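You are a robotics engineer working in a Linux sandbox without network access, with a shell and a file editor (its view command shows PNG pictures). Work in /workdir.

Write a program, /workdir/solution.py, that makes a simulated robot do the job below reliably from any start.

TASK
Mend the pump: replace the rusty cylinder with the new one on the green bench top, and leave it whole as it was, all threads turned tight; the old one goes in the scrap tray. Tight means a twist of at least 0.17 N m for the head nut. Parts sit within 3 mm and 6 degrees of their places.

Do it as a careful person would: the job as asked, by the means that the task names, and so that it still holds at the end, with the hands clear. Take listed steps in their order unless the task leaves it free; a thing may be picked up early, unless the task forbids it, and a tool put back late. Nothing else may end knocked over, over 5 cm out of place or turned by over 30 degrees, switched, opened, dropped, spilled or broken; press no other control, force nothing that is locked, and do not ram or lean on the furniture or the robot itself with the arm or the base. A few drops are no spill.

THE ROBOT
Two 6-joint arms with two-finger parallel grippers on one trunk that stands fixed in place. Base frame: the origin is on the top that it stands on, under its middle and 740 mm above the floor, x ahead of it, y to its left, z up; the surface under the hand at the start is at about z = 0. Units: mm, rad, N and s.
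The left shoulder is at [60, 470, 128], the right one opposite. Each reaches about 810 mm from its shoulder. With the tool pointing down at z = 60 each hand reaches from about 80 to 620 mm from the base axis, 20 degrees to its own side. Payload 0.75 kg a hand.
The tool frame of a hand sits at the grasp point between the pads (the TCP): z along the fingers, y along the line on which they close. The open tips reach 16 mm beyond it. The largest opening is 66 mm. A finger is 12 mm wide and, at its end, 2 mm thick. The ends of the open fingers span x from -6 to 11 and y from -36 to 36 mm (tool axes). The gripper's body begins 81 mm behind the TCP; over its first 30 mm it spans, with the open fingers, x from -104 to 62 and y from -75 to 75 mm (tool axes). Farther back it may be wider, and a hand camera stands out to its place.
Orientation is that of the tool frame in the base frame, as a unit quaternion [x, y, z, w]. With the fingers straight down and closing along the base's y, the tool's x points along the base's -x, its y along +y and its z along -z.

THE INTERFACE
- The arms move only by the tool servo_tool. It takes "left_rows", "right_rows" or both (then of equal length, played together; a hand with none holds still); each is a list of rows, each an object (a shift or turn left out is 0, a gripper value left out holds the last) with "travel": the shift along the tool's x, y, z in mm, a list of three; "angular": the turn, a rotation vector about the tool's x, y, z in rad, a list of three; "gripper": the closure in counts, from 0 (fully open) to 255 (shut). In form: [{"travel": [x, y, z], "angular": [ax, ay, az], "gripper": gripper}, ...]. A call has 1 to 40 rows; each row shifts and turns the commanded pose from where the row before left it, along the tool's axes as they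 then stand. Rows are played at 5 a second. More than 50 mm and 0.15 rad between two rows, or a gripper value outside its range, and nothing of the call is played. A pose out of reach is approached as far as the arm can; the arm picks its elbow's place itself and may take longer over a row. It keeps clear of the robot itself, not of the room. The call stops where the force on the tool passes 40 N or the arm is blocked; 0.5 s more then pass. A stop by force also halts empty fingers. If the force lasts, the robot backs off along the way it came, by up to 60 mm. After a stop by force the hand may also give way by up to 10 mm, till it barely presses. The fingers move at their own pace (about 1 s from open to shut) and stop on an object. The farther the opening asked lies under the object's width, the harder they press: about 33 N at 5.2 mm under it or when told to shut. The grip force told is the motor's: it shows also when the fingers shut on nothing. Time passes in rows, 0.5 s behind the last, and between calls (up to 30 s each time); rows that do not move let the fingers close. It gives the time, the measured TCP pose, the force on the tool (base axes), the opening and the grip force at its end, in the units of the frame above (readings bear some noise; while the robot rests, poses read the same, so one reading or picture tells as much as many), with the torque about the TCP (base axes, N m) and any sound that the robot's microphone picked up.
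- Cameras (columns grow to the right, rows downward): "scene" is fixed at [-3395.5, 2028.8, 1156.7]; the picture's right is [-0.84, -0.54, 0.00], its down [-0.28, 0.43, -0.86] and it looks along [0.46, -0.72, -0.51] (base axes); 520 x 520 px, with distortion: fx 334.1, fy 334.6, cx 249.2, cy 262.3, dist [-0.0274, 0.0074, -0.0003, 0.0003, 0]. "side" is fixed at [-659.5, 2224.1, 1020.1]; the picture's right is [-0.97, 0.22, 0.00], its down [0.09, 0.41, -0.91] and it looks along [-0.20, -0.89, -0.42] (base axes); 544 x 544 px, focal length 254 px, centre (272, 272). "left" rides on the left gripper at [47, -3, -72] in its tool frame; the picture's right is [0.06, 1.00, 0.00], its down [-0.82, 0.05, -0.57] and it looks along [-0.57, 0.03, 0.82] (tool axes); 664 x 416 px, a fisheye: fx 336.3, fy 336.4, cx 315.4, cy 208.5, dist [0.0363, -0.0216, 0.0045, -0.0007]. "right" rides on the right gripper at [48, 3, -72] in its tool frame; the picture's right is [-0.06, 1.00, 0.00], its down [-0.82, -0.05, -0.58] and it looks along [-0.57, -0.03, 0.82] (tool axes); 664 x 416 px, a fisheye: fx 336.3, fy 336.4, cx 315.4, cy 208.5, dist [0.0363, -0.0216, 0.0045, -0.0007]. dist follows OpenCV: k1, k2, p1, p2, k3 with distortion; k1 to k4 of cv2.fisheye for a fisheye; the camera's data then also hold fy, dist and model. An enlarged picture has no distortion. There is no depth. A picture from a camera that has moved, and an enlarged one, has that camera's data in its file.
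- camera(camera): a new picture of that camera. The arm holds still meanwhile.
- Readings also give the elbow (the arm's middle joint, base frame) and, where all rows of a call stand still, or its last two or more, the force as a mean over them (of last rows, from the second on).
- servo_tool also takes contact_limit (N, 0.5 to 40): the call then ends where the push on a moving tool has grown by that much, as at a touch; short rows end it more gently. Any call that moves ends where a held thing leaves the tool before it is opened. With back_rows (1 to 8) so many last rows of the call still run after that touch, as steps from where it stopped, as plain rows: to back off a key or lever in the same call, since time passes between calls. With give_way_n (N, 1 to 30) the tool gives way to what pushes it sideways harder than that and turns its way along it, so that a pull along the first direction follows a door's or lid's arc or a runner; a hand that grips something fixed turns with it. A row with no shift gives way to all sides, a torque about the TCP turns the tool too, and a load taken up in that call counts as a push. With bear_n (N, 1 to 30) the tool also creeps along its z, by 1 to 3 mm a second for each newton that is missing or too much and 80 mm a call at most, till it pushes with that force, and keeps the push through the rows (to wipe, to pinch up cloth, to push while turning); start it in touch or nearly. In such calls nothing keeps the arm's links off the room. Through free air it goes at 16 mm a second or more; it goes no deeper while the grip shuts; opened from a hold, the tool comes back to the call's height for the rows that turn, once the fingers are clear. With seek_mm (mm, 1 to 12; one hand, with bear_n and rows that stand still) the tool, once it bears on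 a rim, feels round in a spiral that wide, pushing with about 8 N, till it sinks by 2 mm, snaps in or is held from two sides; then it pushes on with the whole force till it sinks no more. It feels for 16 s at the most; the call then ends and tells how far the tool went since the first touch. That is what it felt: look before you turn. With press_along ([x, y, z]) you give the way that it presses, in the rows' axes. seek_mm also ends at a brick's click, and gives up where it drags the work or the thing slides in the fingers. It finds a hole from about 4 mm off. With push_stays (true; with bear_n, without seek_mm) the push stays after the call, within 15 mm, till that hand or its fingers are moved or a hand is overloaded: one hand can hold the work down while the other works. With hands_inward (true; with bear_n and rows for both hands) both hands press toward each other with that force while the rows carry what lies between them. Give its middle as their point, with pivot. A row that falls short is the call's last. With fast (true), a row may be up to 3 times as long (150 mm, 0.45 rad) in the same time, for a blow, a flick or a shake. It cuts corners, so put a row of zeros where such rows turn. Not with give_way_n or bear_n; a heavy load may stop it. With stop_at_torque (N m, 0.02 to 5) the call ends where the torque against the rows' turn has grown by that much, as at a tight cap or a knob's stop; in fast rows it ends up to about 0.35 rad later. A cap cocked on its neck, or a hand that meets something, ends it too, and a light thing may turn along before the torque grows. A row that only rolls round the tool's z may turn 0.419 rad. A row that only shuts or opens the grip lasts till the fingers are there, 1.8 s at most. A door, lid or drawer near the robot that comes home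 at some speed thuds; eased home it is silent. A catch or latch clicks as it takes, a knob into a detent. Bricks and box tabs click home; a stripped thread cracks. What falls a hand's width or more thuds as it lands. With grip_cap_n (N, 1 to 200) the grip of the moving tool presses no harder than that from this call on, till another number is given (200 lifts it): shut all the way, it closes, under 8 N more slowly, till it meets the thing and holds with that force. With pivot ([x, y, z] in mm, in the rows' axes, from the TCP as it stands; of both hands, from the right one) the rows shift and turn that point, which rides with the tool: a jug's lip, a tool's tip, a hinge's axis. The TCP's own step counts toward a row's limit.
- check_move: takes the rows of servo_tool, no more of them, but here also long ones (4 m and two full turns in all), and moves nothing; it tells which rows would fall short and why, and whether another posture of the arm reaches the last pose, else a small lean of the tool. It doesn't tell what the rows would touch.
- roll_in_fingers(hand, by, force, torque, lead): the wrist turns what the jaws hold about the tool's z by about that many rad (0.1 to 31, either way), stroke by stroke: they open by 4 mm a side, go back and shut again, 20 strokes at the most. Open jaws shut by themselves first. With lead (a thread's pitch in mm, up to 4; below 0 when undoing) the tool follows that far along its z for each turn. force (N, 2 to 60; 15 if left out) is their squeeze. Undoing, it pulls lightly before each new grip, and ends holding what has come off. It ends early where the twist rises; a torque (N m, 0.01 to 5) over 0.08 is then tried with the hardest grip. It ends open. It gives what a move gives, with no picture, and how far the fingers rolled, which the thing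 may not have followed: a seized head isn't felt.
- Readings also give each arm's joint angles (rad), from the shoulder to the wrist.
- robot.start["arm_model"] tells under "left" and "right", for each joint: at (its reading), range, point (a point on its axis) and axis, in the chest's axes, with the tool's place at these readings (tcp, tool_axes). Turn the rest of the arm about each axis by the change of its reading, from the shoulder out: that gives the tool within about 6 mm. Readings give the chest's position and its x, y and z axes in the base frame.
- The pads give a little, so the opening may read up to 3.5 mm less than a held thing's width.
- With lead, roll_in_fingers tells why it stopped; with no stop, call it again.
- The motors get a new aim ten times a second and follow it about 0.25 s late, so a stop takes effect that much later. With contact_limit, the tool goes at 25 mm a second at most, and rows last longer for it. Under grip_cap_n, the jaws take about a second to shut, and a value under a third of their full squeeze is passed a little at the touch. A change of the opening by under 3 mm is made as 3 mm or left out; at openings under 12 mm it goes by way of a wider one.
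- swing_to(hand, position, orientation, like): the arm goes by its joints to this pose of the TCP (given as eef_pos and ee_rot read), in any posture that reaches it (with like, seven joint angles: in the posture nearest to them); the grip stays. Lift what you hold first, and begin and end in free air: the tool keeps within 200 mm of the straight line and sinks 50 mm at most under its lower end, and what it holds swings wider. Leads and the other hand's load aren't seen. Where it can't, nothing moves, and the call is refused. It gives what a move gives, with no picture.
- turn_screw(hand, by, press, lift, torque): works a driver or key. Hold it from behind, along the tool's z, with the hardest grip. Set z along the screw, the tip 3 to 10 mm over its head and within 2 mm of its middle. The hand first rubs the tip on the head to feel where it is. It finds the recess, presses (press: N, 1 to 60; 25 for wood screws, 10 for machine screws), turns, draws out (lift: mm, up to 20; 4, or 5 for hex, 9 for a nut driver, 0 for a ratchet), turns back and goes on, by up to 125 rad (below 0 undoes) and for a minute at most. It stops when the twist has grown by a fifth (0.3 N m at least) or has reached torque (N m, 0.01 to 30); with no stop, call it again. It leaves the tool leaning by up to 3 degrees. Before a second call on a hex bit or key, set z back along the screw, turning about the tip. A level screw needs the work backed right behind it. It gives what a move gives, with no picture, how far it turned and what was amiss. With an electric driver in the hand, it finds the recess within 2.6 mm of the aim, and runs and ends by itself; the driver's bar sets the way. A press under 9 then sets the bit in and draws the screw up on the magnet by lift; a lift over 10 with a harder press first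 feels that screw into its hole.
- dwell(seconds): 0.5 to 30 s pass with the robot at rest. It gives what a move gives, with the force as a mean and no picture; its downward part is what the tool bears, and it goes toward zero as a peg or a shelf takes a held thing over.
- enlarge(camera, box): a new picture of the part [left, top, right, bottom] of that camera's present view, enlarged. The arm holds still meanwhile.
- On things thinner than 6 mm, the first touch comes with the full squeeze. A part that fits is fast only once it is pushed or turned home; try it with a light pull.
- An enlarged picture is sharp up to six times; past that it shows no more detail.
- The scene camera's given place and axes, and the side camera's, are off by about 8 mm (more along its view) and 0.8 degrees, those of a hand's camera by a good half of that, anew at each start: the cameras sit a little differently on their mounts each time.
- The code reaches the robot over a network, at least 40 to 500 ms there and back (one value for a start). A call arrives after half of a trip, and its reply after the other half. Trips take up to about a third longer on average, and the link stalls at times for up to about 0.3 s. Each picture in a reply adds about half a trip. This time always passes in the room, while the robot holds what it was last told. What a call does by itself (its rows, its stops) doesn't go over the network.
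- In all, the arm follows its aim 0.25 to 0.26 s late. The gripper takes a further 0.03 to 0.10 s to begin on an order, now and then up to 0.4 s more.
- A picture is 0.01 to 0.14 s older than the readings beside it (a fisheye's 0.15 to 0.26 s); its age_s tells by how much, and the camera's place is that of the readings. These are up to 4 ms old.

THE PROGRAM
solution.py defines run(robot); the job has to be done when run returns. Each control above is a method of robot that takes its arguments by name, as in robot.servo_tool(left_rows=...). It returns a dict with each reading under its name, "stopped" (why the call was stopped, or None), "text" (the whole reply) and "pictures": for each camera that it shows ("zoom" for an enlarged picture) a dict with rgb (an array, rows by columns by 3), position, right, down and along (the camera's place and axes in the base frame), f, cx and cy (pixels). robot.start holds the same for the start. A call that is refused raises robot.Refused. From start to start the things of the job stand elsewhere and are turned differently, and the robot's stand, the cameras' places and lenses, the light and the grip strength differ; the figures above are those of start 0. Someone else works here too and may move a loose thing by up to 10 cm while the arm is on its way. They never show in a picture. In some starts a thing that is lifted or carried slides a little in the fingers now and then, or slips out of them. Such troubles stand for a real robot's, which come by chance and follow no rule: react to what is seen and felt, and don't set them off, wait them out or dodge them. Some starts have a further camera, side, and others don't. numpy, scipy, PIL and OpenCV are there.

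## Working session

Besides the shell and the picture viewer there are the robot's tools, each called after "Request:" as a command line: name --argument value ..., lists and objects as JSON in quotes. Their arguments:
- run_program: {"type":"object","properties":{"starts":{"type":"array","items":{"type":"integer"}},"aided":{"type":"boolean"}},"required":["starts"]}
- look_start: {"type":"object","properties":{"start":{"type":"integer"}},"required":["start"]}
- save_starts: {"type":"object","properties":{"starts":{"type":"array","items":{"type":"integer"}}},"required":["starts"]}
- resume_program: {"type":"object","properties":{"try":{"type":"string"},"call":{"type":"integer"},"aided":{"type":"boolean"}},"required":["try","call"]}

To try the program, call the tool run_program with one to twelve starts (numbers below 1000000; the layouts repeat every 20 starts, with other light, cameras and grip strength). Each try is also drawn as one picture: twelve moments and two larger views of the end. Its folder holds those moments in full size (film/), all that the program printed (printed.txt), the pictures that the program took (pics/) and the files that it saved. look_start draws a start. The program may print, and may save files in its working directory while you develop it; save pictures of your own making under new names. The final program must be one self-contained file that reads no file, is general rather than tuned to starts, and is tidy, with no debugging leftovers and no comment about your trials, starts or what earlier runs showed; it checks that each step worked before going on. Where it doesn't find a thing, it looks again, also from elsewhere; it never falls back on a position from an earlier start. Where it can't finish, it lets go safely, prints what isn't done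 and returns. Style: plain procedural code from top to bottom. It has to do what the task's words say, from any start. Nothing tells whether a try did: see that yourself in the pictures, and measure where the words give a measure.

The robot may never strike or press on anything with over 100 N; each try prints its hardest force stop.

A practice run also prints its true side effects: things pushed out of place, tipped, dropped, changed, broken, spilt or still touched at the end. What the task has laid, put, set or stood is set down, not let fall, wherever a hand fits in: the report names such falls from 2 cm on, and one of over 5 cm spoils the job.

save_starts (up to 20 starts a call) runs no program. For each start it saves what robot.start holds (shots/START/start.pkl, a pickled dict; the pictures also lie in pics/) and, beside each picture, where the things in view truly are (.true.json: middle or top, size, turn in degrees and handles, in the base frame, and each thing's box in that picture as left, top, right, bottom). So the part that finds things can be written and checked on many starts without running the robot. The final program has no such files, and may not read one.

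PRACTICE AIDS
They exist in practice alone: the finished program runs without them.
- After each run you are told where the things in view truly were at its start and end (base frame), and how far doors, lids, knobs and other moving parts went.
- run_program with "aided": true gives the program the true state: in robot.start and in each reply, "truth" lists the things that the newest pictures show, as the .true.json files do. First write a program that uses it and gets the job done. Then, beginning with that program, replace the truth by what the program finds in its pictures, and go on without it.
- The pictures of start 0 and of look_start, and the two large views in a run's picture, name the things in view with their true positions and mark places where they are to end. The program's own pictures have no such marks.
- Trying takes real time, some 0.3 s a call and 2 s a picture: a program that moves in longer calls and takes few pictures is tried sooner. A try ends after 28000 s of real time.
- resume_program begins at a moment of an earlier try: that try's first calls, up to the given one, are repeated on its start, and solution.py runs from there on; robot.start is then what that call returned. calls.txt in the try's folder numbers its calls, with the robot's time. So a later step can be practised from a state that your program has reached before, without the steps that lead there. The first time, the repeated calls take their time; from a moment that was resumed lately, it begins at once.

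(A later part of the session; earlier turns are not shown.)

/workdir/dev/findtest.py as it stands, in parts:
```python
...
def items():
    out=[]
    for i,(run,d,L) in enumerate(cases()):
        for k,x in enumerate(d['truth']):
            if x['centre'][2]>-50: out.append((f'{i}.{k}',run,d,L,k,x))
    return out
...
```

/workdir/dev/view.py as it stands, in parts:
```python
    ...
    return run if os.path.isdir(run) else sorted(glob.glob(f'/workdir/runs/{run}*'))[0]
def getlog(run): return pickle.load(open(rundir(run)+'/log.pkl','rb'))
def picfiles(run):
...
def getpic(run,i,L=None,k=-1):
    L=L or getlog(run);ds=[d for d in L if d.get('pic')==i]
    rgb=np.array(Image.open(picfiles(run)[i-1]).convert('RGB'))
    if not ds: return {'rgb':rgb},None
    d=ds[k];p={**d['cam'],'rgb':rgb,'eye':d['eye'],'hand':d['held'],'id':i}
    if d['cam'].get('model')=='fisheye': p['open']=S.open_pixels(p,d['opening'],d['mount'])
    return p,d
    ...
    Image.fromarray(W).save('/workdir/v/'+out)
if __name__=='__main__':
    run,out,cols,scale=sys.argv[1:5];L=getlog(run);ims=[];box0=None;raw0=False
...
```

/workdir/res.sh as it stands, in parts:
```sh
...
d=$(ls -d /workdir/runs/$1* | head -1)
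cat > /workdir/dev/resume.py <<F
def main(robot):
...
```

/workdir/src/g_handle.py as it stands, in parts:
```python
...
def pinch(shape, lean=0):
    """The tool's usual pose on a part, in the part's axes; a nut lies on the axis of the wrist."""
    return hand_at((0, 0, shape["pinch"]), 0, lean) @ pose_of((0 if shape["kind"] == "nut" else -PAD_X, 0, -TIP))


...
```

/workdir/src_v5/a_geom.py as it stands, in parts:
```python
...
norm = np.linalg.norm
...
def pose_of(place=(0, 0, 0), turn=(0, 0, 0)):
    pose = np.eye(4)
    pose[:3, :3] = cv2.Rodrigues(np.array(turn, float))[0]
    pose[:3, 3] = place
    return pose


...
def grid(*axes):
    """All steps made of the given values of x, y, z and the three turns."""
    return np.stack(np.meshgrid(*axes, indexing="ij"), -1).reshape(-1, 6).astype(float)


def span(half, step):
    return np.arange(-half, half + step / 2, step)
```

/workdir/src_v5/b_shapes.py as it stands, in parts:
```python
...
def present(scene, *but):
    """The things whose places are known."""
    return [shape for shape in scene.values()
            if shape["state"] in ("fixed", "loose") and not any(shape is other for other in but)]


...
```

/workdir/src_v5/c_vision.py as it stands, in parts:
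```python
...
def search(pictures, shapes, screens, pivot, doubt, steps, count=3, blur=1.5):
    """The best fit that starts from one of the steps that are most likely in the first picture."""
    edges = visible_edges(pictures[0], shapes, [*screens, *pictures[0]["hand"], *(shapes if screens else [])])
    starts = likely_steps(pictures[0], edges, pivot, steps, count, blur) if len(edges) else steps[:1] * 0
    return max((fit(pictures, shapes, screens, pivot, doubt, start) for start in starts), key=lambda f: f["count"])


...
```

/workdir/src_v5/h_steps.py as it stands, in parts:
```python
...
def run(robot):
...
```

```bash
cd /workdir; cat src/c_vision.py; cat src/f_tfind.py
```

```text
# ---------------------------------------------------------------- seeing

def project(picture, points):
    """Pixels of points that are given in the camera's axes."""
    x, y, z = np.moveaxis(points, -1, 0)
    if picture.get("model") == "fisheye":
        radius = np.hypot(x, y) + 1e-9
        angle = np.arctan2(radius, z)
        scale = angle * np.polyval([*picture["dist"][::-1], 1], np.minimum(angle, 1.6) ** 2) / radius
    else:
        scale = 1 / np.maximum(z, 1e-3)
    return np.stack([picture["cx"] + picture["f"] * scale * x,
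                     picture["cy"] + picture.get("fy", picture["f"]) * scale * y], -1)


def in_view(picture, pixels):
    height, width = picture["rgb"].shape[:2]
    return (pixels > 3).all(-1) & (pixels[..., 0] < width - 4) & (pixels[..., 1] < height - 4)


def sample(image, pixels):
    flat = np.clip(pixels, -9, 9999).astype(np.float32).reshape(len(pixels), -1, 2)
    values = cv2.remap(image, flat[..., 0], flat[..., 1], cv2.INTER_CUBIC, borderMode=cv2.BORDER_REPLICATE)
    return values.reshape(*pixels.shape[:-1], -1)


def hidden(points, eye, things):
    """Which points have a solid between them and the eye."""
    covered = np.zeros(len(points), bool)
    for other in things:
        back = inv(other["pose"])
        local = carry(back, points)
        towards = carry(back, eye) - local
        for planes in other["solids"]:
            room = -0.3 - planes[:, 3] - local @ planes[:, :3].T
            rate = towards @ planes[:, :3].T
            rate[np.abs(rate) < 1e-9] = 1e-9
            reach = room / rate
            covered |= np.where(rate < 0, reach, 0).max(1) < np.where(rate > 0, reach, 1).min(1).clip(max=1)
    return covered


def carry_edges(pose, edges):
    return np.c_[carry(pose, edges[:, :3]), edges[:, 3:] @ pose[:3, :3].T]


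def outline(shape, eye):
    """A thing's edges and the outlines of its rods, as points and tangents in the outer frame."""
    parts, rods = [shape["edges"]], shape["rods"]
    if shape["tumbled"]:
        parts, rods = parts + shape["sides"], rods + shape["barrels"]
    eye = carry(inv(shape["pose"]), eye)
    for start, end, radius, count in rods:
        axis = line(start, end, count)
        across = np.cross(axis[0, 3:], eye - start)
        towards = np.cross(across, axis[0, 3:])
        near = min(radius / norm(across), 1)
        for side in (-1, 1):
            offset = radius * (near * towards + side * np.sqrt(1 - near ** 2) * across) / norm(across)
            parts.append(axis + np.r_[offset, 0, 0, 0])
    return carry_edges(shape["pose"], np.vstack(parts))


def visible_edges(picture, shapes, screens):
    eye = picture["eye"][:3, 3]
    edges = np.vstack([outline(shape, eye) for shape in shapes])
    edges = edges[in_view(picture, project(picture, carry(inv(picture["eye"]), edges[:, :3])))]
    return edges[~hidden(edges[:, :3], eye, screens)]


def edge_pixels(picture, points, tangents):
    pixels = project(picture, points)
    along = project(picture, points + 0.1 * tangents) - pixels
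    return pixels, along / (norm(along, axis=-1, keepdims=True) + 1e-9)


def nearest_edges(picture, pixels, along, reach):
    """How far across each expected edge the picture has one, and whether it has."""
    if "smooth" not in picture:
        picture["smooth"] = cv2.GaussianBlur(picture["rgb"].astype(np.float32), (0, 0), 0.6)
    across = along @ [[0, 1], [-1, 0]]
    steps = span(reach + 1.5, 0.5)
    probes = pixels[:, None] + steps[:, None] * across[:, None]
    profile = sum(sample(picture["smooth"], probes + k * along[:, None]) for k in (-1.5, 0, 1.5)) / 3
    slope = norm(profile[:, 2:] - profile[:, :-2], axis=2) / np.sqrt(3)
    before, peak, after, steps = slope[:, :-2], slope[:, 1:-1], slope[:, 2:], steps[2:-2]
    merit = np.sqrt(peak) * np.exp(-0.5 * (steps / (0.6 * reach)) ** 2)
    merit *= (peak >= before) & (peak > after) & (peak > 3.5)
    best = np.arange(len(pixels)), merit.argmax(1)
    fine = 0.25 * (before - after)[best] / np.minimum((before - 2 * peak + after)[best], -1e-6)
    return across, steps[best[1]] + fine, merit[best] > 0


def edge_misses(picture, edges, pivot, step, reach):
    """For edges in the pivot's axes: how far off they show after a step, whether they show, and what a step does."""
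    to_camera = inv(picture["eye"]) @ pivot
    view = to_camera @ nudge(step)
    pixels, along = edge_pixels(picture, carry(view, edges[:, :3]), edges[:, 3:] @ view[:3, :3].T)
    across, miss, found = nearest_edges(picture, pixels, along, reach)
    probes = project(picture, carry(np.array([to_camera @ nudge(step + d) for d in np.eye(6) * 1e-4]), edges[:, :3]))
    return miss, found & in_view(picture, pixels), ((probes - pixels) * across).sum(2).T / 1e-4


def fit(pictures, shapes, screens, pivot, doubt, start=np.zeros(6), reaches=(5, 4, 3, 2, 2)):
    """Move shapes as one until their edges lie on those of the pictures.

    The step is taken in the pivot's axes, and doubt is how large each of its six parts is expected to be. Gives the
    motion, and the share and number of edge points that then agree.
    """
    step = np.array(start, float)
    motion = pivot @ nudge(step) @ inv(pivot)
    moved = [{**shape, "pose": motion @ shape["pose"]} for shape in shapes]
    views = []
    for picture in pictures:
        others = [other for other in (*screens, *picture["hand"]) if not any(other is shape for shape in shapes)]
        edges = visible_edges(picture, moved, others + (moved if screens else []))
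        if len(edges) >= 8:
            views.append((picture, carry_edges(inv(motion @ pivot), edges)))
    if not views:
        return {"motion": motion, "share": 0.0, "count": 0}
    weights = np.diag(1 / np.square(doubt))
    for reach in reaches:
        miss, found, slopes = map(np.concatenate, zip(*(edge_misses(*view, pivot, step, reach) for view in views)))
        change, rough = np.zeros(6), shapes[0].get("rough", 0) * norm(slopes[:, :3], axis=1)
        for _ in range(4):
            trust = found / (1 + (miss - slopes @ change) ** 2 / (reach ** 2 / 16 + rough ** 2)) / (0.64 + rough ** 2)
            change = np.linalg.solve(slopes.T * trust @ slopes + weights,
                                     slopes.T * trust @ miss - weights @ (step - start))
        step += change
        agree = found & (np.abs(miss - slopes @ change) < np.hypot(0.8, rough))
    return {"motion": pivot @ nudge(step) @ inv(pivot), "share": agree.mean(), "count": agree.sum()}


def edge_directions(picture, blur):
    """For each pixel the doubled angle of its edge, as a vector that is the longer the clearer the edge."""
    if ("directions", blur) not in picture:
        image = cv2.GaussianBlur(picture["rgb"].astype(np.float32), (0, 0), 0.8)
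        right, down = cv2.Sobel(image, -1, 1, 0) / 8, cv2.Sobel(image, -1, 0, 1) / 8
        doubled = np.dstack([(down ** 2 - right ** 2).mean(2), (-2 * right * down).mean(2)])
        doubled /= norm(doubled, axis=2, keepdims=True) + 25
        picture["directions", blur] = cv2.GaussianBlur(doubled, (0, 0), blur) * picture["open"][..., None]
    return picture["directions", blur]


def likely_steps(picture, edges, pivot, steps, count, blur=1.5):
    """Of many steps in the pivot's axes, the few distinct ones that lay the edges best on the picture's."""
    points, tangents = np.hsplit(carry_edges(inv(pivot), edges), 2)
    to_camera = inv(picture["eye"]) @ pivot
    directions = edge_directions(picture, blur)
    scores, marks = [], []
    for part in np.array_split(steps, 1 + len(steps) * len(edges) // 300000):
        turns = (to_camera[:3, :3] @ Rotation.from_rotvec(part[:, 3:]).as_matrix()).transpose(0, 2, 1)
        pixels, along = edge_pixels(picture, points @ turns + carry(to_camera, part[:, :3])[:, None], tangents @ turns)
        seen = in_view(picture, pixels)
        column, row = np.moveaxis(np.rint(pixels * seen[..., None]).astype(int), -1, 0)
        x, y = np.moveaxis(along, -1, 0)
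        found = directions[row, column]
        scores.append((seen * (found[..., 0] * (x * x - y * y) + found[..., 1] * 2 * x * y)).sum(1))
        marks.append(pixels[:, ::max(1, len(edges) // 5)])
    scores, marks, best = np.concatenate(scores), np.concatenate(marks), []
    for _ in range(count):
        index = scores.argmax()
        best.append(steps[index])
        scores[norm(marks - marks[index], axis=2).max(1) < 4 * blur] = -np.inf
    return best


def search(pictures, shapes, screens, pivot, doubt, steps, count=3, blur=1.5):
    """The best fit that starts from one of the steps that are most likely in the first picture."""
    edges = visible_edges(pictures[0], shapes, [*screens, *pictures[0]["hand"], *(shapes if screens else [])])
    starts = likely_steps(pictures[0], edges, pivot, steps, count, blur) if len(edges) else steps[:1] * 0
    return max((fit(pictures, shapes, screens, pivot, doubt, start) for start in starts), key=lambda f: f["count"])


def open_pixels(picture, opening, mount):
    """Which pixels the fingers leave free."""
    height, width = picture["rgb"].shape[:2]
    column, row = np.meshgrid(np.arange(0, width, 4) + 1.5, np.arange(0, height, 4) + 1.5)
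    rays = pixel_rays(picture, np.c_[column.ravel(), row.ravel()])
    covered = hidden(rays * 200, np.zeros(3), [finger_shape(opening, inv(mount))]).reshape(column.shape)
    return cv2.resize((~covered).astype(np.uint8), (width, height), interpolation=cv2.INTER_NEAREST)


def pixel_rays(picture, pixels):
    flat = (pixels - [picture["cx"], picture["cy"]]) / [picture["f"], picture.get("fy", picture["f"])]
    radius = norm(flat, axis=-1, keepdims=True) + 1e-9
    angle = np.arctan(radius)
    if picture.get("model") == "fisheye":
        for _ in range(8):
            angle = radius / np.polyval([*picture["dist"][::-1], 1], angle ** 2)
    return np.concatenate([np.sin(angle) * flat / radius, np.cos(angle)], -1)


# ---------------------------------------------------------------- finding things

DIRECTIONS = Rotation.create_group("I").apply([[0.3, 0.1, 0.95]] * 60)


def outline_table(shape):
    """Points on a thing's outline as it shows from each direction, in an order that spreads the first few as well."""
    shape, table = {**shape, "pose": pose_of((0, 0, -shape["middle"])), "tumbled": True}, []
    for eye in 300 * DIRECTIONS:
        edges = outline(shape, eye)
        edges = edges[~hidden(edges[:, :3], eye, [shape])]
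        table.append(edges[(np.arange(60) * 0.618 % 1 * len(edges)).astype(int)])
    return np.array(table, np.float32)


def edge_maps(picture, reach, warm):
    """For each of eight directions, how clearly such an edge lies within reach of a pixel, over what is usual there."""
    if picture.get("maps for") != (reach, warm):
        doubled, maps = edge_directions(picture, 0.3), []
        if warm:
            red, green, blue = np.moveaxis(cv2.blur(picture["rgb"], (3, 3)).astype(float), -1, 0)
            reddish = (blue < 0.5 * red - 8) & (red > 0.9 * green)
            doubled = doubled * cv2.dilate(reddish.astype(float), np.ones((7, 7)))[..., None]
        clear = norm(doubled, axis=2) + 1e-6
        for angle in np.arange(8) * np.pi / 4:
            match = clear * ((doubled @ (np.cos(angle), np.sin(angle))) / clear).clip(0) ** 3
            match = cv2.GaussianBlur(cv2.dilate(match, np.ones((reach, reach))), (0, 0), 0.4 * reach)
            maps.append(np.rint(120 * (match - cv2.blur(match, (31, 31))) * picture["open"]).astype(np.int8))
        picture["maps"], picture["maps for"] = np.array(maps), (reach, warm)
    return picture["maps"]


def evidence(pictures, shape, poses, count, reach):
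    """How well the pictures bear out each of many poses of a thing's middle."""
    total = []
    for part in np.array_split(poses, 1 + len(poses) * count // 100000):
        total.append(np.zeros(len(part)))
        for picture in pictures:
            view = (inv(picture["eye"]) @ part).astype(np.float32)
            towards = np.einsum("nji,nj->ni", view[:, :3, :3], -view[:, :3, 3])
            edges = shape["table"][(towards @ DIRECTIONS.T).argmax(1), :count]
            pixels, along = edge_pixels(picture, carry(view, edges[..., :3]), edges[..., 3:] @ view[:, :3, :3].mT)
            seen = in_view(picture, pixels)
            column, row = np.moveaxis(np.rint(pixels * seen[..., None]).astype(int), -1, 0)
            direction = np.rint(np.arctan2(along[..., 1], along[..., 0]) * 8 / np.pi).astype(int) % 8
            total[-1] += (edge_maps(picture, reach, "warm" in shape)[direction, row, column] * seen).mean(1)
    return np.concatenate(total)


def jolted(poses, shift, turn):
    """Poses moved at random, each about its own origin."""
    new = poses.copy()
    new[:, :3, :3] = Rotation.from_rotvec(DICE.normal(0, 1, (len(poses), 3)) * turn).as_matrix() @ poses[:, :3, :3]
    new[:, :3, 3] += DICE.normal(0, 1, (len(poses), 3)) * shift
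    return new


def ledges(shape):
    """Points on the upper sides of a thing."""
    corners = carry(shape["pose"], shape["corners"])
    points = grid(*map(np.arange, corners.min(0), corners.max(0) + 1, (CELL, CELL, 3)), 0, 0, 0)[:, :3]
    return points[(gap_to(shape, points) < 1) & (gap_to(shape, points + (0, 0, 3)) >= 1)]


def resting_poses(scene, shape, point, spread):
    """Random poses of a thing's middle in which it lies near a point, on the bench or on the known things."""
    count = int(20000 + 1200 * spread)
    feet = np.vstack([CELLS.reshape(-1, 3), *map(ledges, present(scene, shape))])
    odds = (1 + (norm((feet - point)[:, :2], axis=1) / spread) ** 2) ** -3
    feet = DICE.choice(feet, count, p=odds / odds.sum())
    poses = np.array([pose_of(turn=(roll, 0, 0)) for roll in (0, 0, np.pi / 2, np.pi)])[DICE.integers(4, size=count)]
    poses = jolted(jolted(poses, 0, DICE.choice([0, 0.25], (count, 1))), (2, 2, 0), (0, 0, 9))
    corners = shape["corners"][ConvexHull(shape["corners"]).vertices] - (0, 0, shape["middle"])
    depth = -(poses[:, 2, :3] @ corners.T).min(1) * np.where(feet[:, 2] > 30, DICE.uniform(0.1, 1.2, count), 1)
    poses[:, :3, 3] += feet + np.outer(depth, (0, 0, 1))
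    return poses


def poses_about(shape, pose, shift, turn, count=2000):
    """Random poses of a thing's middle round a pose of the thing."""
    return jolted(np.tile(pose @ pose_of((0, 0, shape["middle"])), (count, 1, 1)), shift, turn)


def vacant(scene, shape, poses):
    """Whether a thing's middle can have these poses, for all that is known of the other things."""
    cores, taken = carry(poses, shape["core"][None] - (0, 0, shape["middle"]))[:, 0], []
    for other in present(scene, shape):
        taken.append(gap_to(other, cores) < -1.5)
        if other["kind"] == shape["kind"]:
            taken.append(norm(poses[:, :3, 3] - middle_of(other), axis=1) < 15)
    return ~np.any(taken, 0)


def distinct(poses, merits, count, apart):
    """The best poses, no two of them alike."""
    marks = np.c_[poses[:, :3, 3], apart * 1.5 * poses[:, :3, 2]]
    merits, chosen = merits.copy(), []
    while len(chosen) < count and merits.max() > -np.inf:
        chosen.append(merits.argmax())
        merits[norm(marks - marks[chosen[-1]], axis=1) < apart] = -np.inf
    return poses[chosen]


def pick_out(pictures, scene, shape, poses):
    """Refine the likeliest of many poses of a lost thing's middle; gives the fits, the best first."""
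    size = np.ptp(shape["corners"], axis=0).max()
    poses = poses[vacant(scene, shape, poses) & ((poses[:, 2, 2] > 0.98) | (shape["kind"] != "tray"))]
    shape = {**shape, "table": outline_table(shape), "tumbled": True}
    poses = poses[np.argsort(-evidence(pictures, shape, poses, 12, 7))[:len(poses) // 15]]
    poses = distinct(poses, evidence(pictures, shape, poses, 40, 7), 150, 6 + size / 12)
    for reach, keep in ((5, 40), (3, 8)):
        for shift in np.array([0.7, 0.5, 0.5, 0.3, 0.3, 0.2]) * reach:
            tries = np.vstack([poses, jolted(np.tile(poses, (30, 1, 1)), shift, 2.5 * shift / size)])
            merits = evidence(pictures, shape, tries, 60, reach).reshape(-1, len(poses))
            poses = tries[merits.argmax(0) * len(poses) + np.arange(len(poses))]
        poses = distinct(poses, merits.max(0), keep, 6 + size / 8)
    fits = []
    for pose in poses:
        shape["pose"] = pose @ pose_of((0, 0, -shape["middle"]))
        found = fit(pictures, [shape], present(scene), pose, [3, 3, 3, *[8 / size] * 3])
        found["share"] += 0.1 * ("mirrors" in shape)
        found.update(pose=found["motion"] @ shape["pose"], merit=found["count"] * (found["share"] - 0.4))
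        found["part"] = found["count"] / len(outline(shape, pictures[0]["eye"][:3, 3])) / len(pictures)
        if vacant(scene, shape, (found["motion"] @ pose)[None]) and lowest(shape, found["pose"]) > -9:
            fits.append(found)
    return sorted(fits, key=lambda found: -found["merit"])


def look_closely(arms, shape, pose, pictures):
    """Check from near by whether a lost thing lies about at a pose, and note how it lies."""
    scene, middle = arms[0]["scene"], middle_of(shape, pose)
    near = look_around(arms, middle, (230, 300), 3)
    poses = np.vstack([resting_poses(scene, shape, middle, 8), poses_about(shape, pose, 3, 0.08)])
    for found in pick_out(near if len(near) > 1 else near + pictures, scene, shape, poses)[:1]:
        say("closely", shape["kind"], len(near), f"{found['share']:.2f} {found['part']:.2f}", middle_of(shape, found["pose"]).round(), round(np.degrees(tilt_of(found["pose"]))))  # DEV
        truth(LAST[0], shape)  # DEV
        likely = len(near) > 1 and free_at(arms[0], middle_of(shape, found["pose"])) > 0
        if found["share"] > (0.55 if likely else 0.7) and found["part"] > 0.22:
            least_turned = min(found["pose"] @ shape["twins"], key=lambda pose: norm(gap(shape["pose"], pose)[3:]))
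            shape.update(pose=least_turned, state="loose")
            come_to_rest(shape, 0.05 if shape.get("width", 0) > 50 else 0.11)
            trace("found", DEV["arm"], (near or pictures)[-1], "", [shape])  # DEV
    return shape["state"] == "loose"


def hunt(arms, shape, point):
    """Search the bench and the pump round a point for a lost thing; gives whether it is found."""
    scene, tried = arms[0]["scene"], []
    pictures = look_around(arms, point * (1, 1, 0.3), (400, 320), 4)
    perched = np.vstack([poses_about(shape, shape["seat"], (3, 3, 20), 0.1),
                         poses_about(shape, shape["seat"], (30, 25, 15), 0.4, 100000),
                         poses_about(shape, shifted(shape["pose"], z=-30), (15, 15, 30), 0.2, 10000)])
    guesses = [guess for poses in (resting_poses(scene, shape, point, 220), perched) if pictures
               for guess in pick_out(pictures, scene, shape, poses)]
    for guess in sorted(guesses, key=lambda guess: -guess["merit"]):
        middle = middle_of(shape, guess["pose"])
        say("  guess", shape["kind"], len(pictures), f"{guess['share']:.2f} {guess['part']:.2f}", middle.round(), round(np.degrees(tilt_of(guess["pose"]))))  # DEV
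        if len(tried) < 3 and guess["share"] > 0.5 and all(norm(middle - other) > 25 for other in tried):
            tried.append(middle)
            if look_closely(arms, shape, guess["pose"], pictures):
                return True
    return False


def hunt_everywhere(arms, shape):
    """Search all parts of the bench for a lost thing, the nearest first."""
    points = carry(from_base(arms[0], np.eye(4)), block((0, 290), (-270, 0, 270), [0]))
    for point in sorted(points, key=lambda point: norm(point - middle_of(shape))):
        if hunt(arms, shape, point):
            return
    raise Trouble(f"the {shape['kind']} is not found")


def see_standing(scene, pictures, shape):
    """Search pictures of the whole bench for a thing that stands upright on it; gives whether it is found."""
    places = CELLS[(np.abs(CELLS[..., 1]) < 520) & (gap_to(scene["body"], CELLS + (0, 0, 4)) > 20)]
    places = np.repeat(places, 8 if len(shape["twins"]) < len(ROUND) else 1, 0)
    poses = np.tile(pose_of((0, 0, shape["middle"])), (len(places), 1, 1))
    poses[:, :3, 3] += places
    for found in pick_out(pictures, scene, shape, jolted(poses, 0, (0, 0, 9))):
        say("  standing", shape["kind"], f"{found['share']:.2f} {found['count']}", middle_of(shape, found["pose"]).round(), round(np.degrees(tilt_of(found["pose"]))))  # DEV
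        shape["pose"] = found["pose"]
        come_to_rest(shape, 0.2)
        if agrees(found) and found["count"] > 100 and not shape["tumbled"] and abs(lowest(shape)) < 15:
            shape.update(state="loose", pose=shifted(shape["pose"], z=-lowest(shape)))
            return True
    return False
```

```bash
cd /workdir; python3 - <<'EOF'
import sys; sys.path.insert(0,'dev')
from view import *
L=getlog('070_start414')
for d in L:
    if d.get('pic') in range(62,84) and d['kind']=='locate': print(d['pic'],d['text'])
EOF
python3 dev/view.py 070_start414 x.png 2 1.45 68 74 75 78
```

```text
62 0.81 52 [ 0.  -0.6  0.4] [0.1 0.  0. ]
63 0.50 30 [0. 0. 0.] [0. 0. 0.]
64 0.50 19 [0. 0. 0.] [0. 0. 0.]
65 0.76 50 [0. 0. 0.] [0. 0. 0.]
66 0.79 57 [-0.4 -1.6 -1.2] [ 0.1 -0.1  0.2]
67 0.73 46 [0. 0. 0.] [0. 0. 0.]
68 0.52 78 [0. 0. 0.] [0. 0. 0.]
69 0.00 0 [0. 0. 0.] [0. 0. 0.]
70 0.00 0 [0. 0. 0.] [0. 0. 0.]
71 0.00 0 [0. 0. 0.] [0. 0. 0.]
72 0.80 52 [-0.1  0.8  0.7] [ 0.2  0.1 -0.1]
73 0.58 32 [0. 0. 0.] [0. 0. 0.]
74 0.44 14 [0. 0. 0.] [0. 0. 0.]
75 0.75 91 [1.9 3.9 0.9] [-1.3  0.2 -0.7]
76 0.86 19 [0. 0. 0.] [0. 0. 0.]
77 0.90 9 [0. 0. 0.] [0. 0. 0.]
78 1.00 8 [0. 0. 0.] [0. 0. 0.]
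79 0.65 289 [-1.   0.5 -1. ] [ 0.3 -0.2 -0. ]
80 0.59 239 [0. 0. 0.] [0. 0. 0.]
81 0.63 239 [0.4 0.2 0.2] [ 0.1 -0.  -0.1]
82 0.64 285 [ 0.2  0.7 -0.5] [-0.1 -0.   0. ]
83 0.60 242 [-0.3 -0.5  0.5] [ 0.  -0.  -0.1]
```

View /workdir/v/x.png

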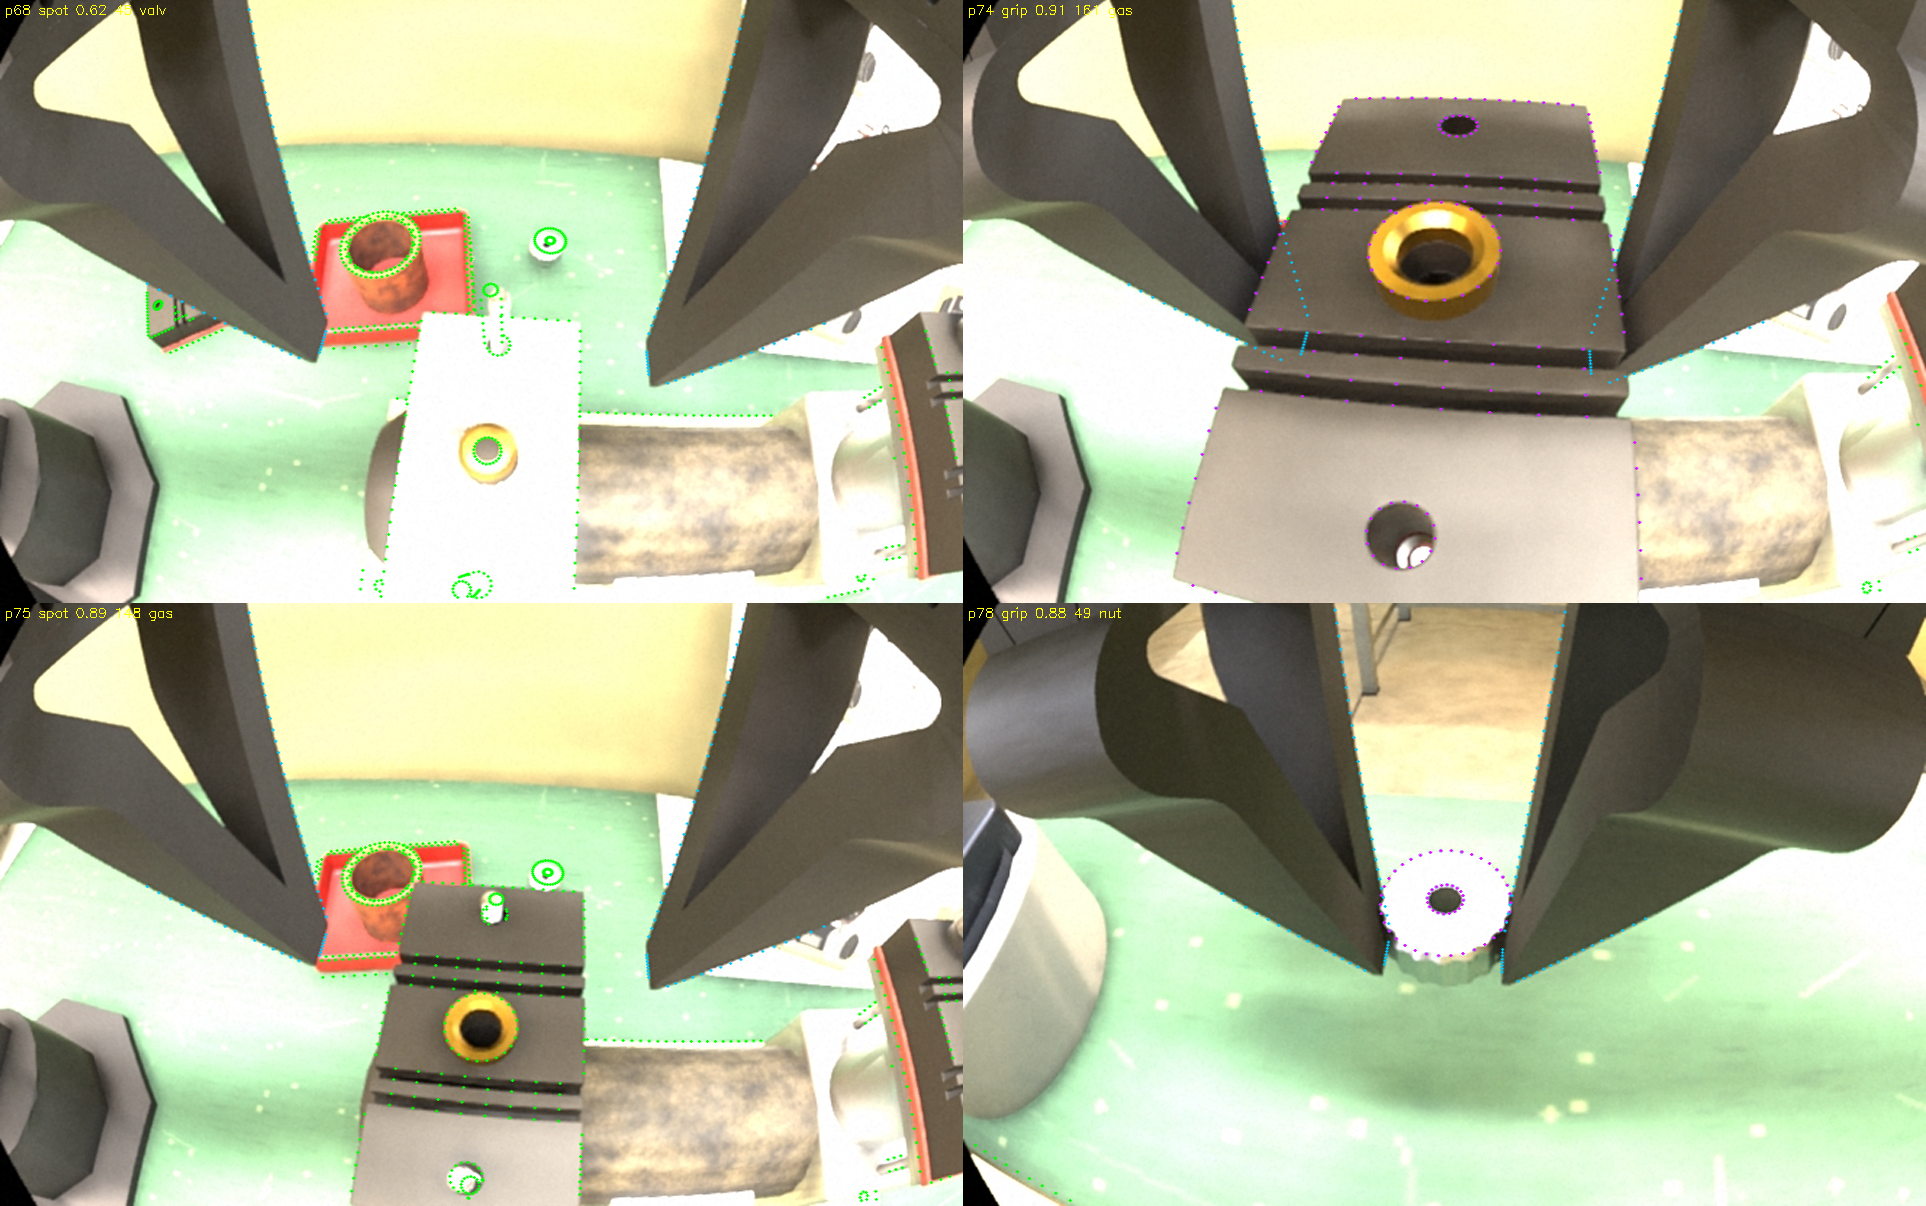

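```bash
cd /workdir; cat > /tmp/stat_nut.py <<'EOF'
import glob,re,numpy as np
num=lambda s:[float(x) for x in re.findall(r'-?\d+\.?\d*',s)]
rows=[]
for f in sorted(glob.glob('/workdir/runs/0[4-9]*/dev.txt')):
    L=[l for l in open(f).read().split('\n') if 'locate' not in l and 'truth' not in l]
    try: i=[k for k,l in enumerate(L) if 'CHECKPOINT build_head' in l][0]
    except IndexError: continue
    for k in range(i,len(L)-3):
        if 'above' in L[k] and 'press' in L[k+1] and 'grip' in L[k+2] and ' nut ' in L[k+2]:
            p=num(re.findall(r'\[([^\]]*)\]',L[k+2])[-1])
            fin=num(re.findall(r'\[([^\]]*)\]',L[k+3])[1]) if 'press' in L[k+3] else None
            rows.append((f.split('/')[-2],round(p[0]-39*np.sign(p[0]),1),round(p[1]-95*np.sign(p[1]),1),p[2],fin))
a=np.array([r[1:4] for r in rows if '414' not in r[0]])
print(len(a),np.percentile(a,[0,5,50,95,100],axis=0))
print(np.percentile([r[4] for r in rows if r[4] and '414' not in r[0]],[0,5,50,95,100],axis=0))
for r in rows:
    if r[3]>191.2 or not r[4] or r[4][2]>1 or np.hypot(r[1],r[2])>1.5: print(r)
EOF
python3 /tmp/stat_nut.py | sed 's/np.float64//g'
```

```text
81 [[-1.000e+00 -1.100e+00  1.895e+02]
 [-3.000e-01 -7.000e-01  1.897e+02]
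 [ 1.000e-01  1.000e-01  1.901e+02]
 [ 1.100e+00  5.000e-01  1.916e+02]
 [ 1.700e+00  7.000e-01  1.931e+02]]
[[-0.9  -1.   -1.6 ]
 [-0.41 -0.34 -0.81]
 [ 0.3   0.2  -0.2 ]
 [ 1.01  0.71  1.21]
 [ 1.7   1.1   1.5 ]]
('040_start113', (0.2), (-1.0), 192.6, None)
('040_start113', (0.5), (0.1), 191.7, [1.7, 0.5, 0.4])
('040_start114', (-1.0), (-0.3), 193.1, None)
('040_start114', (0.4), (-0.2), 191.4, [0.6, 0.2, -0.0])
('041_start116', (-0.3), (-0.4), 191.5, [0.2, 0.8, 1.5])
('041_start118', (0.5), (0.3), 190.9, [-0.4, 0.2, 1.2])
('043_start121', (0.1), (-0.3), 191.3, [0.2, 0.5, -0.2])
('044_start126', (0.8), (0.2), 191.6, [0.5, 0.6, 1.3])
('048_start128', (0.7), (0.1), 191.5, [0.2, -0.1, 0.6])
('048_start130', (1.7), (-1.1), 191.6, [0.9, -0.7, 1.3])
('048_start133', (-0.4), (-0.7), 191.6, [-0.9, -0.7, 1.0])
('070_start407', (-0.6), (0.6), 192.4, [-0.7, 1.1, 1.5])
('070_start414', (0.5), (-0.3), 193.0, None)
('070_start414', (0.1), (-1.1), 192.3, [1.6, 0.3, 1.1])
('070_start414', (-0.1), (-3.3), 191.6, [-0.3, -1.5, 1.6])
```

```bash
cd /workdir; cat > dev/tcentre.py <<'EOF'
import sys,glob; sys.path.insert(0,'/workdir/dev')
from view import *
from multiprocessing import Pool
S.trace=lambda *a,**k:None
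def one(run):
    try: L=getlog(run)
    except Exception: return []
    out=[]
    for d in L:
        if d['kind']=='locate' and len(d['held'])==1:
            tool=d['held'][0]['pose']
            for k,v in d['scene'].items():
                if v['kind']=='nut' and v['state']=='loose' and v['pose'][2,3]>180 and np.linalg.norm((v['pose']@S.pinch(v))[:3,3]-tool[:3,3])<6:
                    p,_=getpic(run,d['pic'],L,0)
                    scene={kk:dict(vv) for kk,vv in d['scene'].items()}
                    shape=scene[k]
                    f=S.search([p],[shape],S.present(scene),S.pose_of(shape['pose'][:3,3]),[3,3,1.5,0.004,0.004,0.03],S.grid(S.span(6,1),S.span(6,1),0,0,0,0))
                    out.append((run.split('/')[-1],d['pic'],round(float(f['share']),2),int(f['count']),((f['motion']@shape['pose'])[:3,3]-shape['pose'][:3,3]).round(1)))
    return out
if __name__=='__main__':
    runs=[r for r in sorted(glob.glob('/workdir/runs/0[4-9]*')) if os.path.exists(r+'/log.pkl')]
    with Pool(6) as P: R=sum(P.map(one,runs),[])
    print(len(R),np.percentile([r[2] for r in R],[0,1,5,50]),np.percentile([r[3] for r in R],[0,1,5,50]))
    print(np.percentile([r[4] for r in R],[0,1,5,50,95,99,100],axis=0))
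    for r in R:
        if r[2]<0.65 or np.linalg.norm(r[4])>3: print(r)
EOF
nproc; time python3 dev/tcentre.py
```

```text
2
418 [0.3  0.88 0.95 0.98] [17. 49. 53. 55.]
[[-0.8  -3.7  -0.8 ]
 [-0.4  -0.3  -0.4 ]
 [-0.2  -0.1  -0.2 ]
 [ 0.2   0.2   0.2 ]
 [ 1.2   0.6   0.6 ]
 [ 1.7   2.88  0.78]
 [ 2.8   3.4   1.4 ]]
('070_start414', 85, 0.88, 49, array([1.4, 3.4, 0.3]))
('070_start414', 86, 0.88, 49, array([1.3, 3.2, 0.3]))
('070_start414', 87, 0.89, 50, array([ 1.4,  2.9, -0.3]))
('070_start414', 88, 0.88, 49, array([1.3, 3.2, 0.3]))
('070_start414', 93, 0.91, 51, array([ 1.2,  3.3, -0.3]))
('070_start414', 98, 0.64, 36, array([ 2.8, -1.1, -0.3]))
('070_start414', 99, 0.36, 20, array([ 2.4, -2.9, -0.6]))
('070_start414', 100, 0.3, 17, array([ 2.5, -3.7,  0.4]))
('070_start414', 105, 0.41, 23, array([2.7, 0.5, 1. ]))
real	0m18.363s
user	0m33.298s
sys	0m1.806s
```

```bash
cd /workdir; python3 dev/view.py 070_start414 x.png 3 0.95 raw 116 117 118 119 120 121 132 133 134 168 169 170
```

```text
(no output)
```

View /workdir/v/x.png

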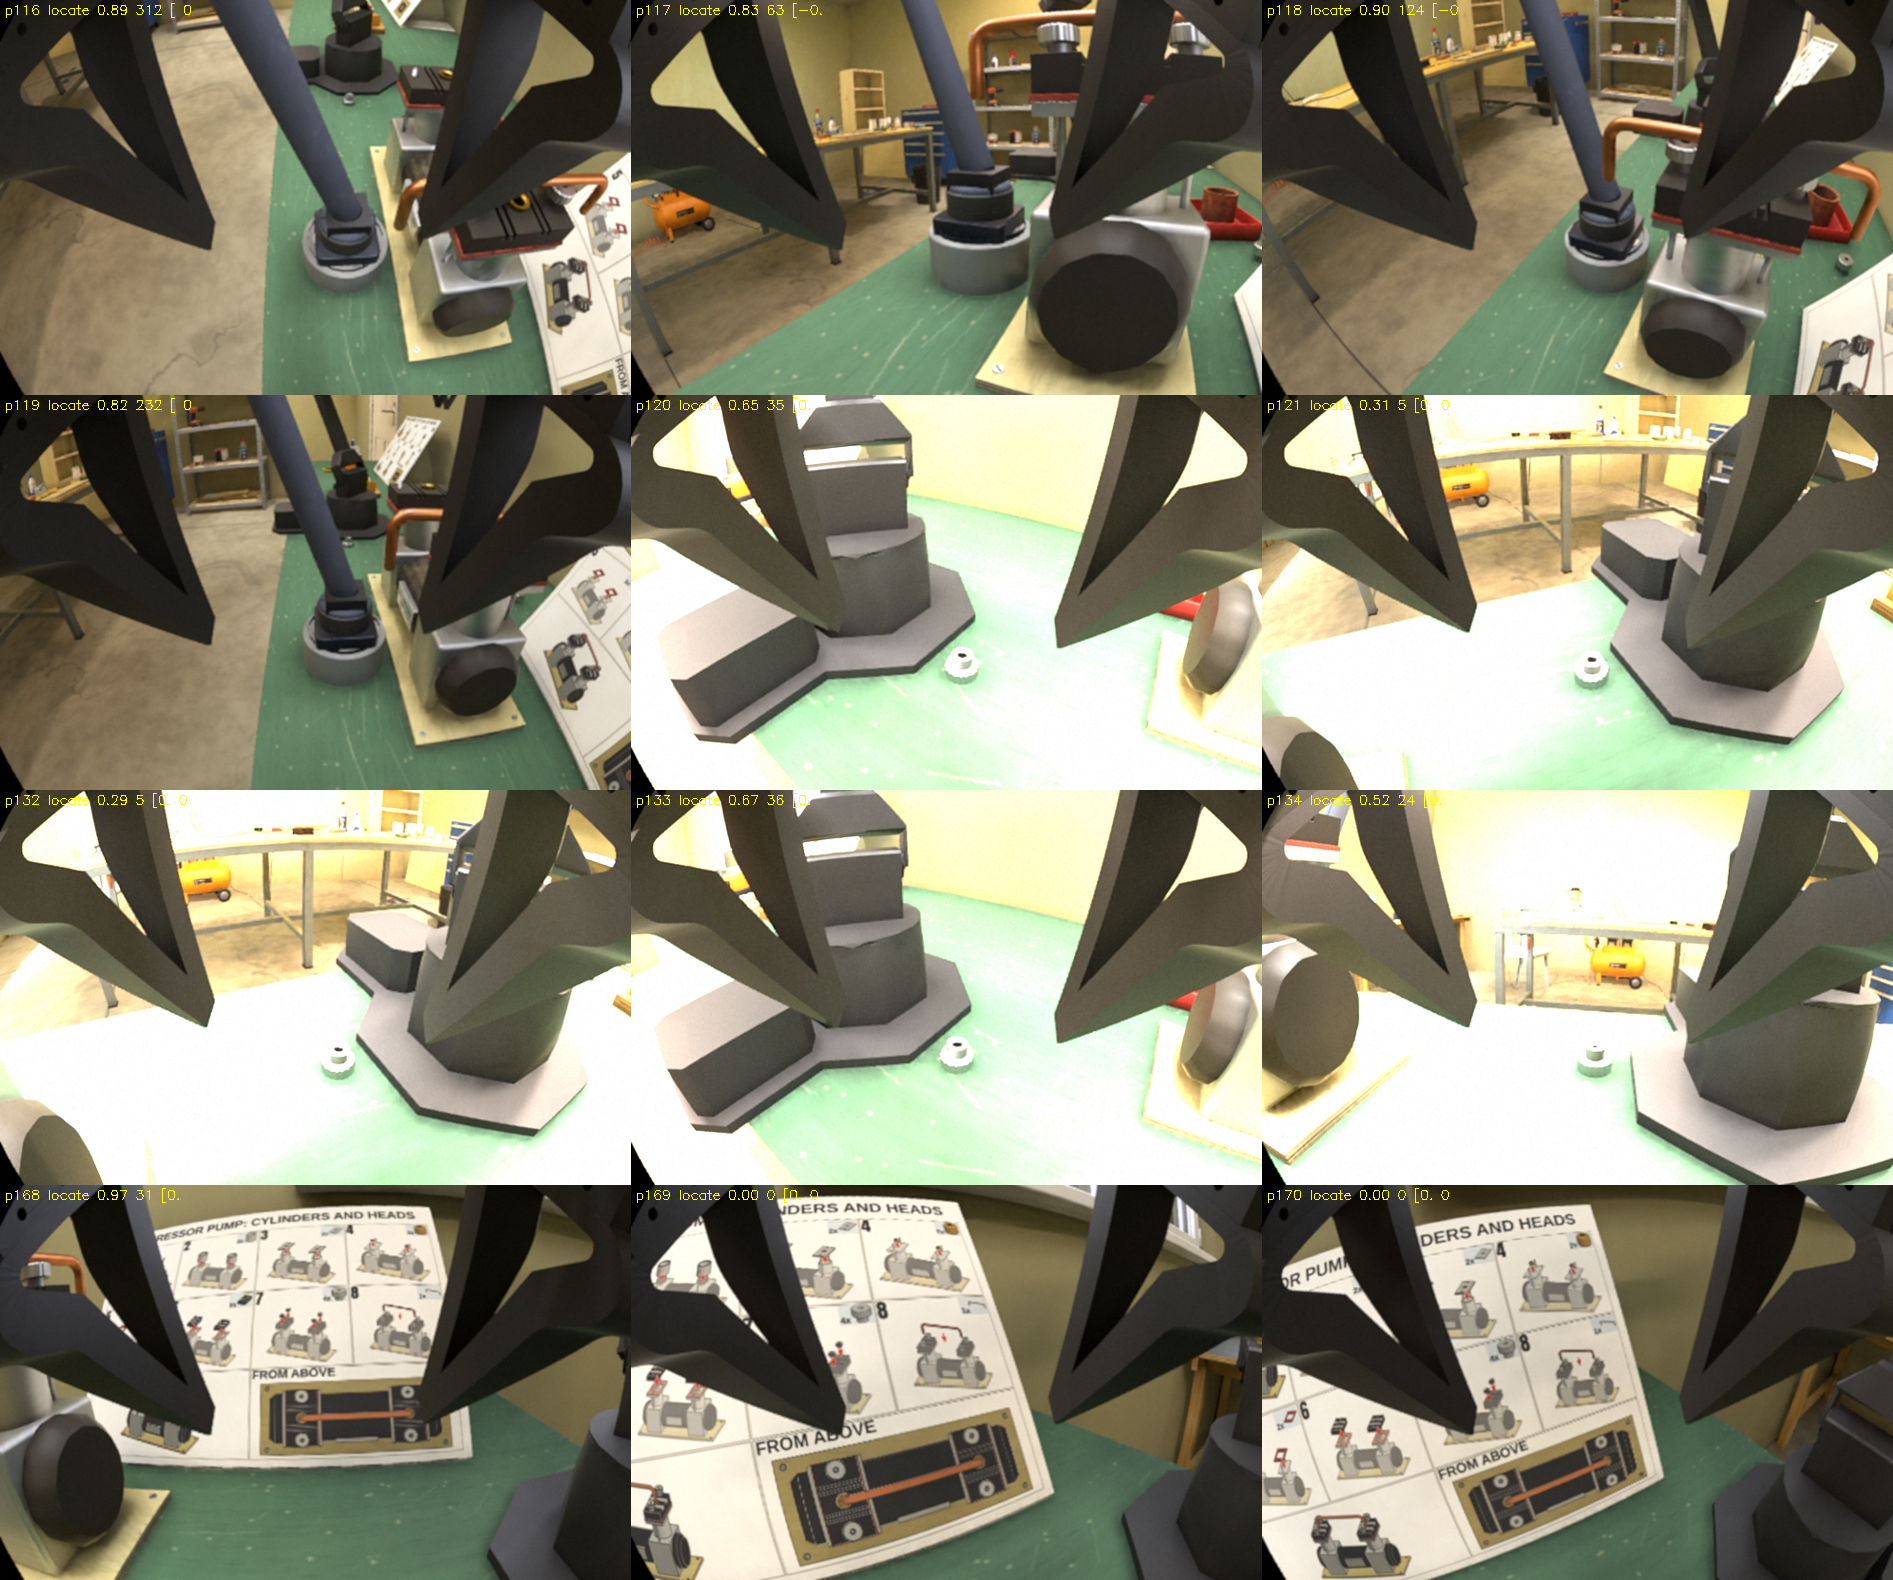

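```bash
cd /workdir; cat > /tmp/sat.py <<'EOF'
import glob,numpy as np,cv2
rows=[]
seen=set()
for r in sorted(glob.glob('/workdir/runs/0[3-9]*')):
    s=r.split('start')[-1]
    if s in seen: continue
    for cam in ('left','right'):
        fs=sorted(glob.glob(f'{r}/pics/*_{cam}.png'))[1:5]
        if not fs: continue
        seen.add(s)
        ims=np.array([cv2.imread(f) for f in fs])
        rows.append((float((ims.min(-1)>245).mean().round(3)),int(np.median(ims)),r.split('/')[-1],cam))
rows.sort()
print(len(rows),len(seen));print(rows[-14:]);print(sorted(rows,key=lambda r:r[1])[:10])
EOF
python3 /tmp/sat.py
```

```text
163 82
[(0.027, 97, '034_start109', 'right'), (0.028, 99, '048_start133', 'right'), (0.028, 100, '052_start219', 'left'), (0.029, 104, '050_start205', 'left'), (0.031, 96, '059_start325', 'left'), (0.033, 93, '052_start212', 'left'), (0.034, 98, '059_start320', 'left'), (0.036, 106, '049_start138', 'left'), (0.046, 104, '050_start203', 'left'), (0.046, 118, '044_start125', 'left'), (0.077, 102, '037_start100', 'right'), (0.077, 107, '048_start128', 'right'), (0.081, 106, '038_start108', 'right'), (0.174, 201, '070_start414', 'left')]
[(0.0, 65, '030_start45', 'left'), (0.0, 67, '038_start104', 'right'), (0.0, 69, '037_start101', 'right'), (0.001, 70, '043_start122', 'right'), (0.0, 71, '051_start209', 'right'), (0.0, 71, '052_start217', 'right'), (0.0, 71, '070_start411', 'right'), (0.001, 72, '052_start214', 'right'), (0.002, 72, '043_start121', 'right'), (0.001, 73, '049_start135', 'right')]
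```

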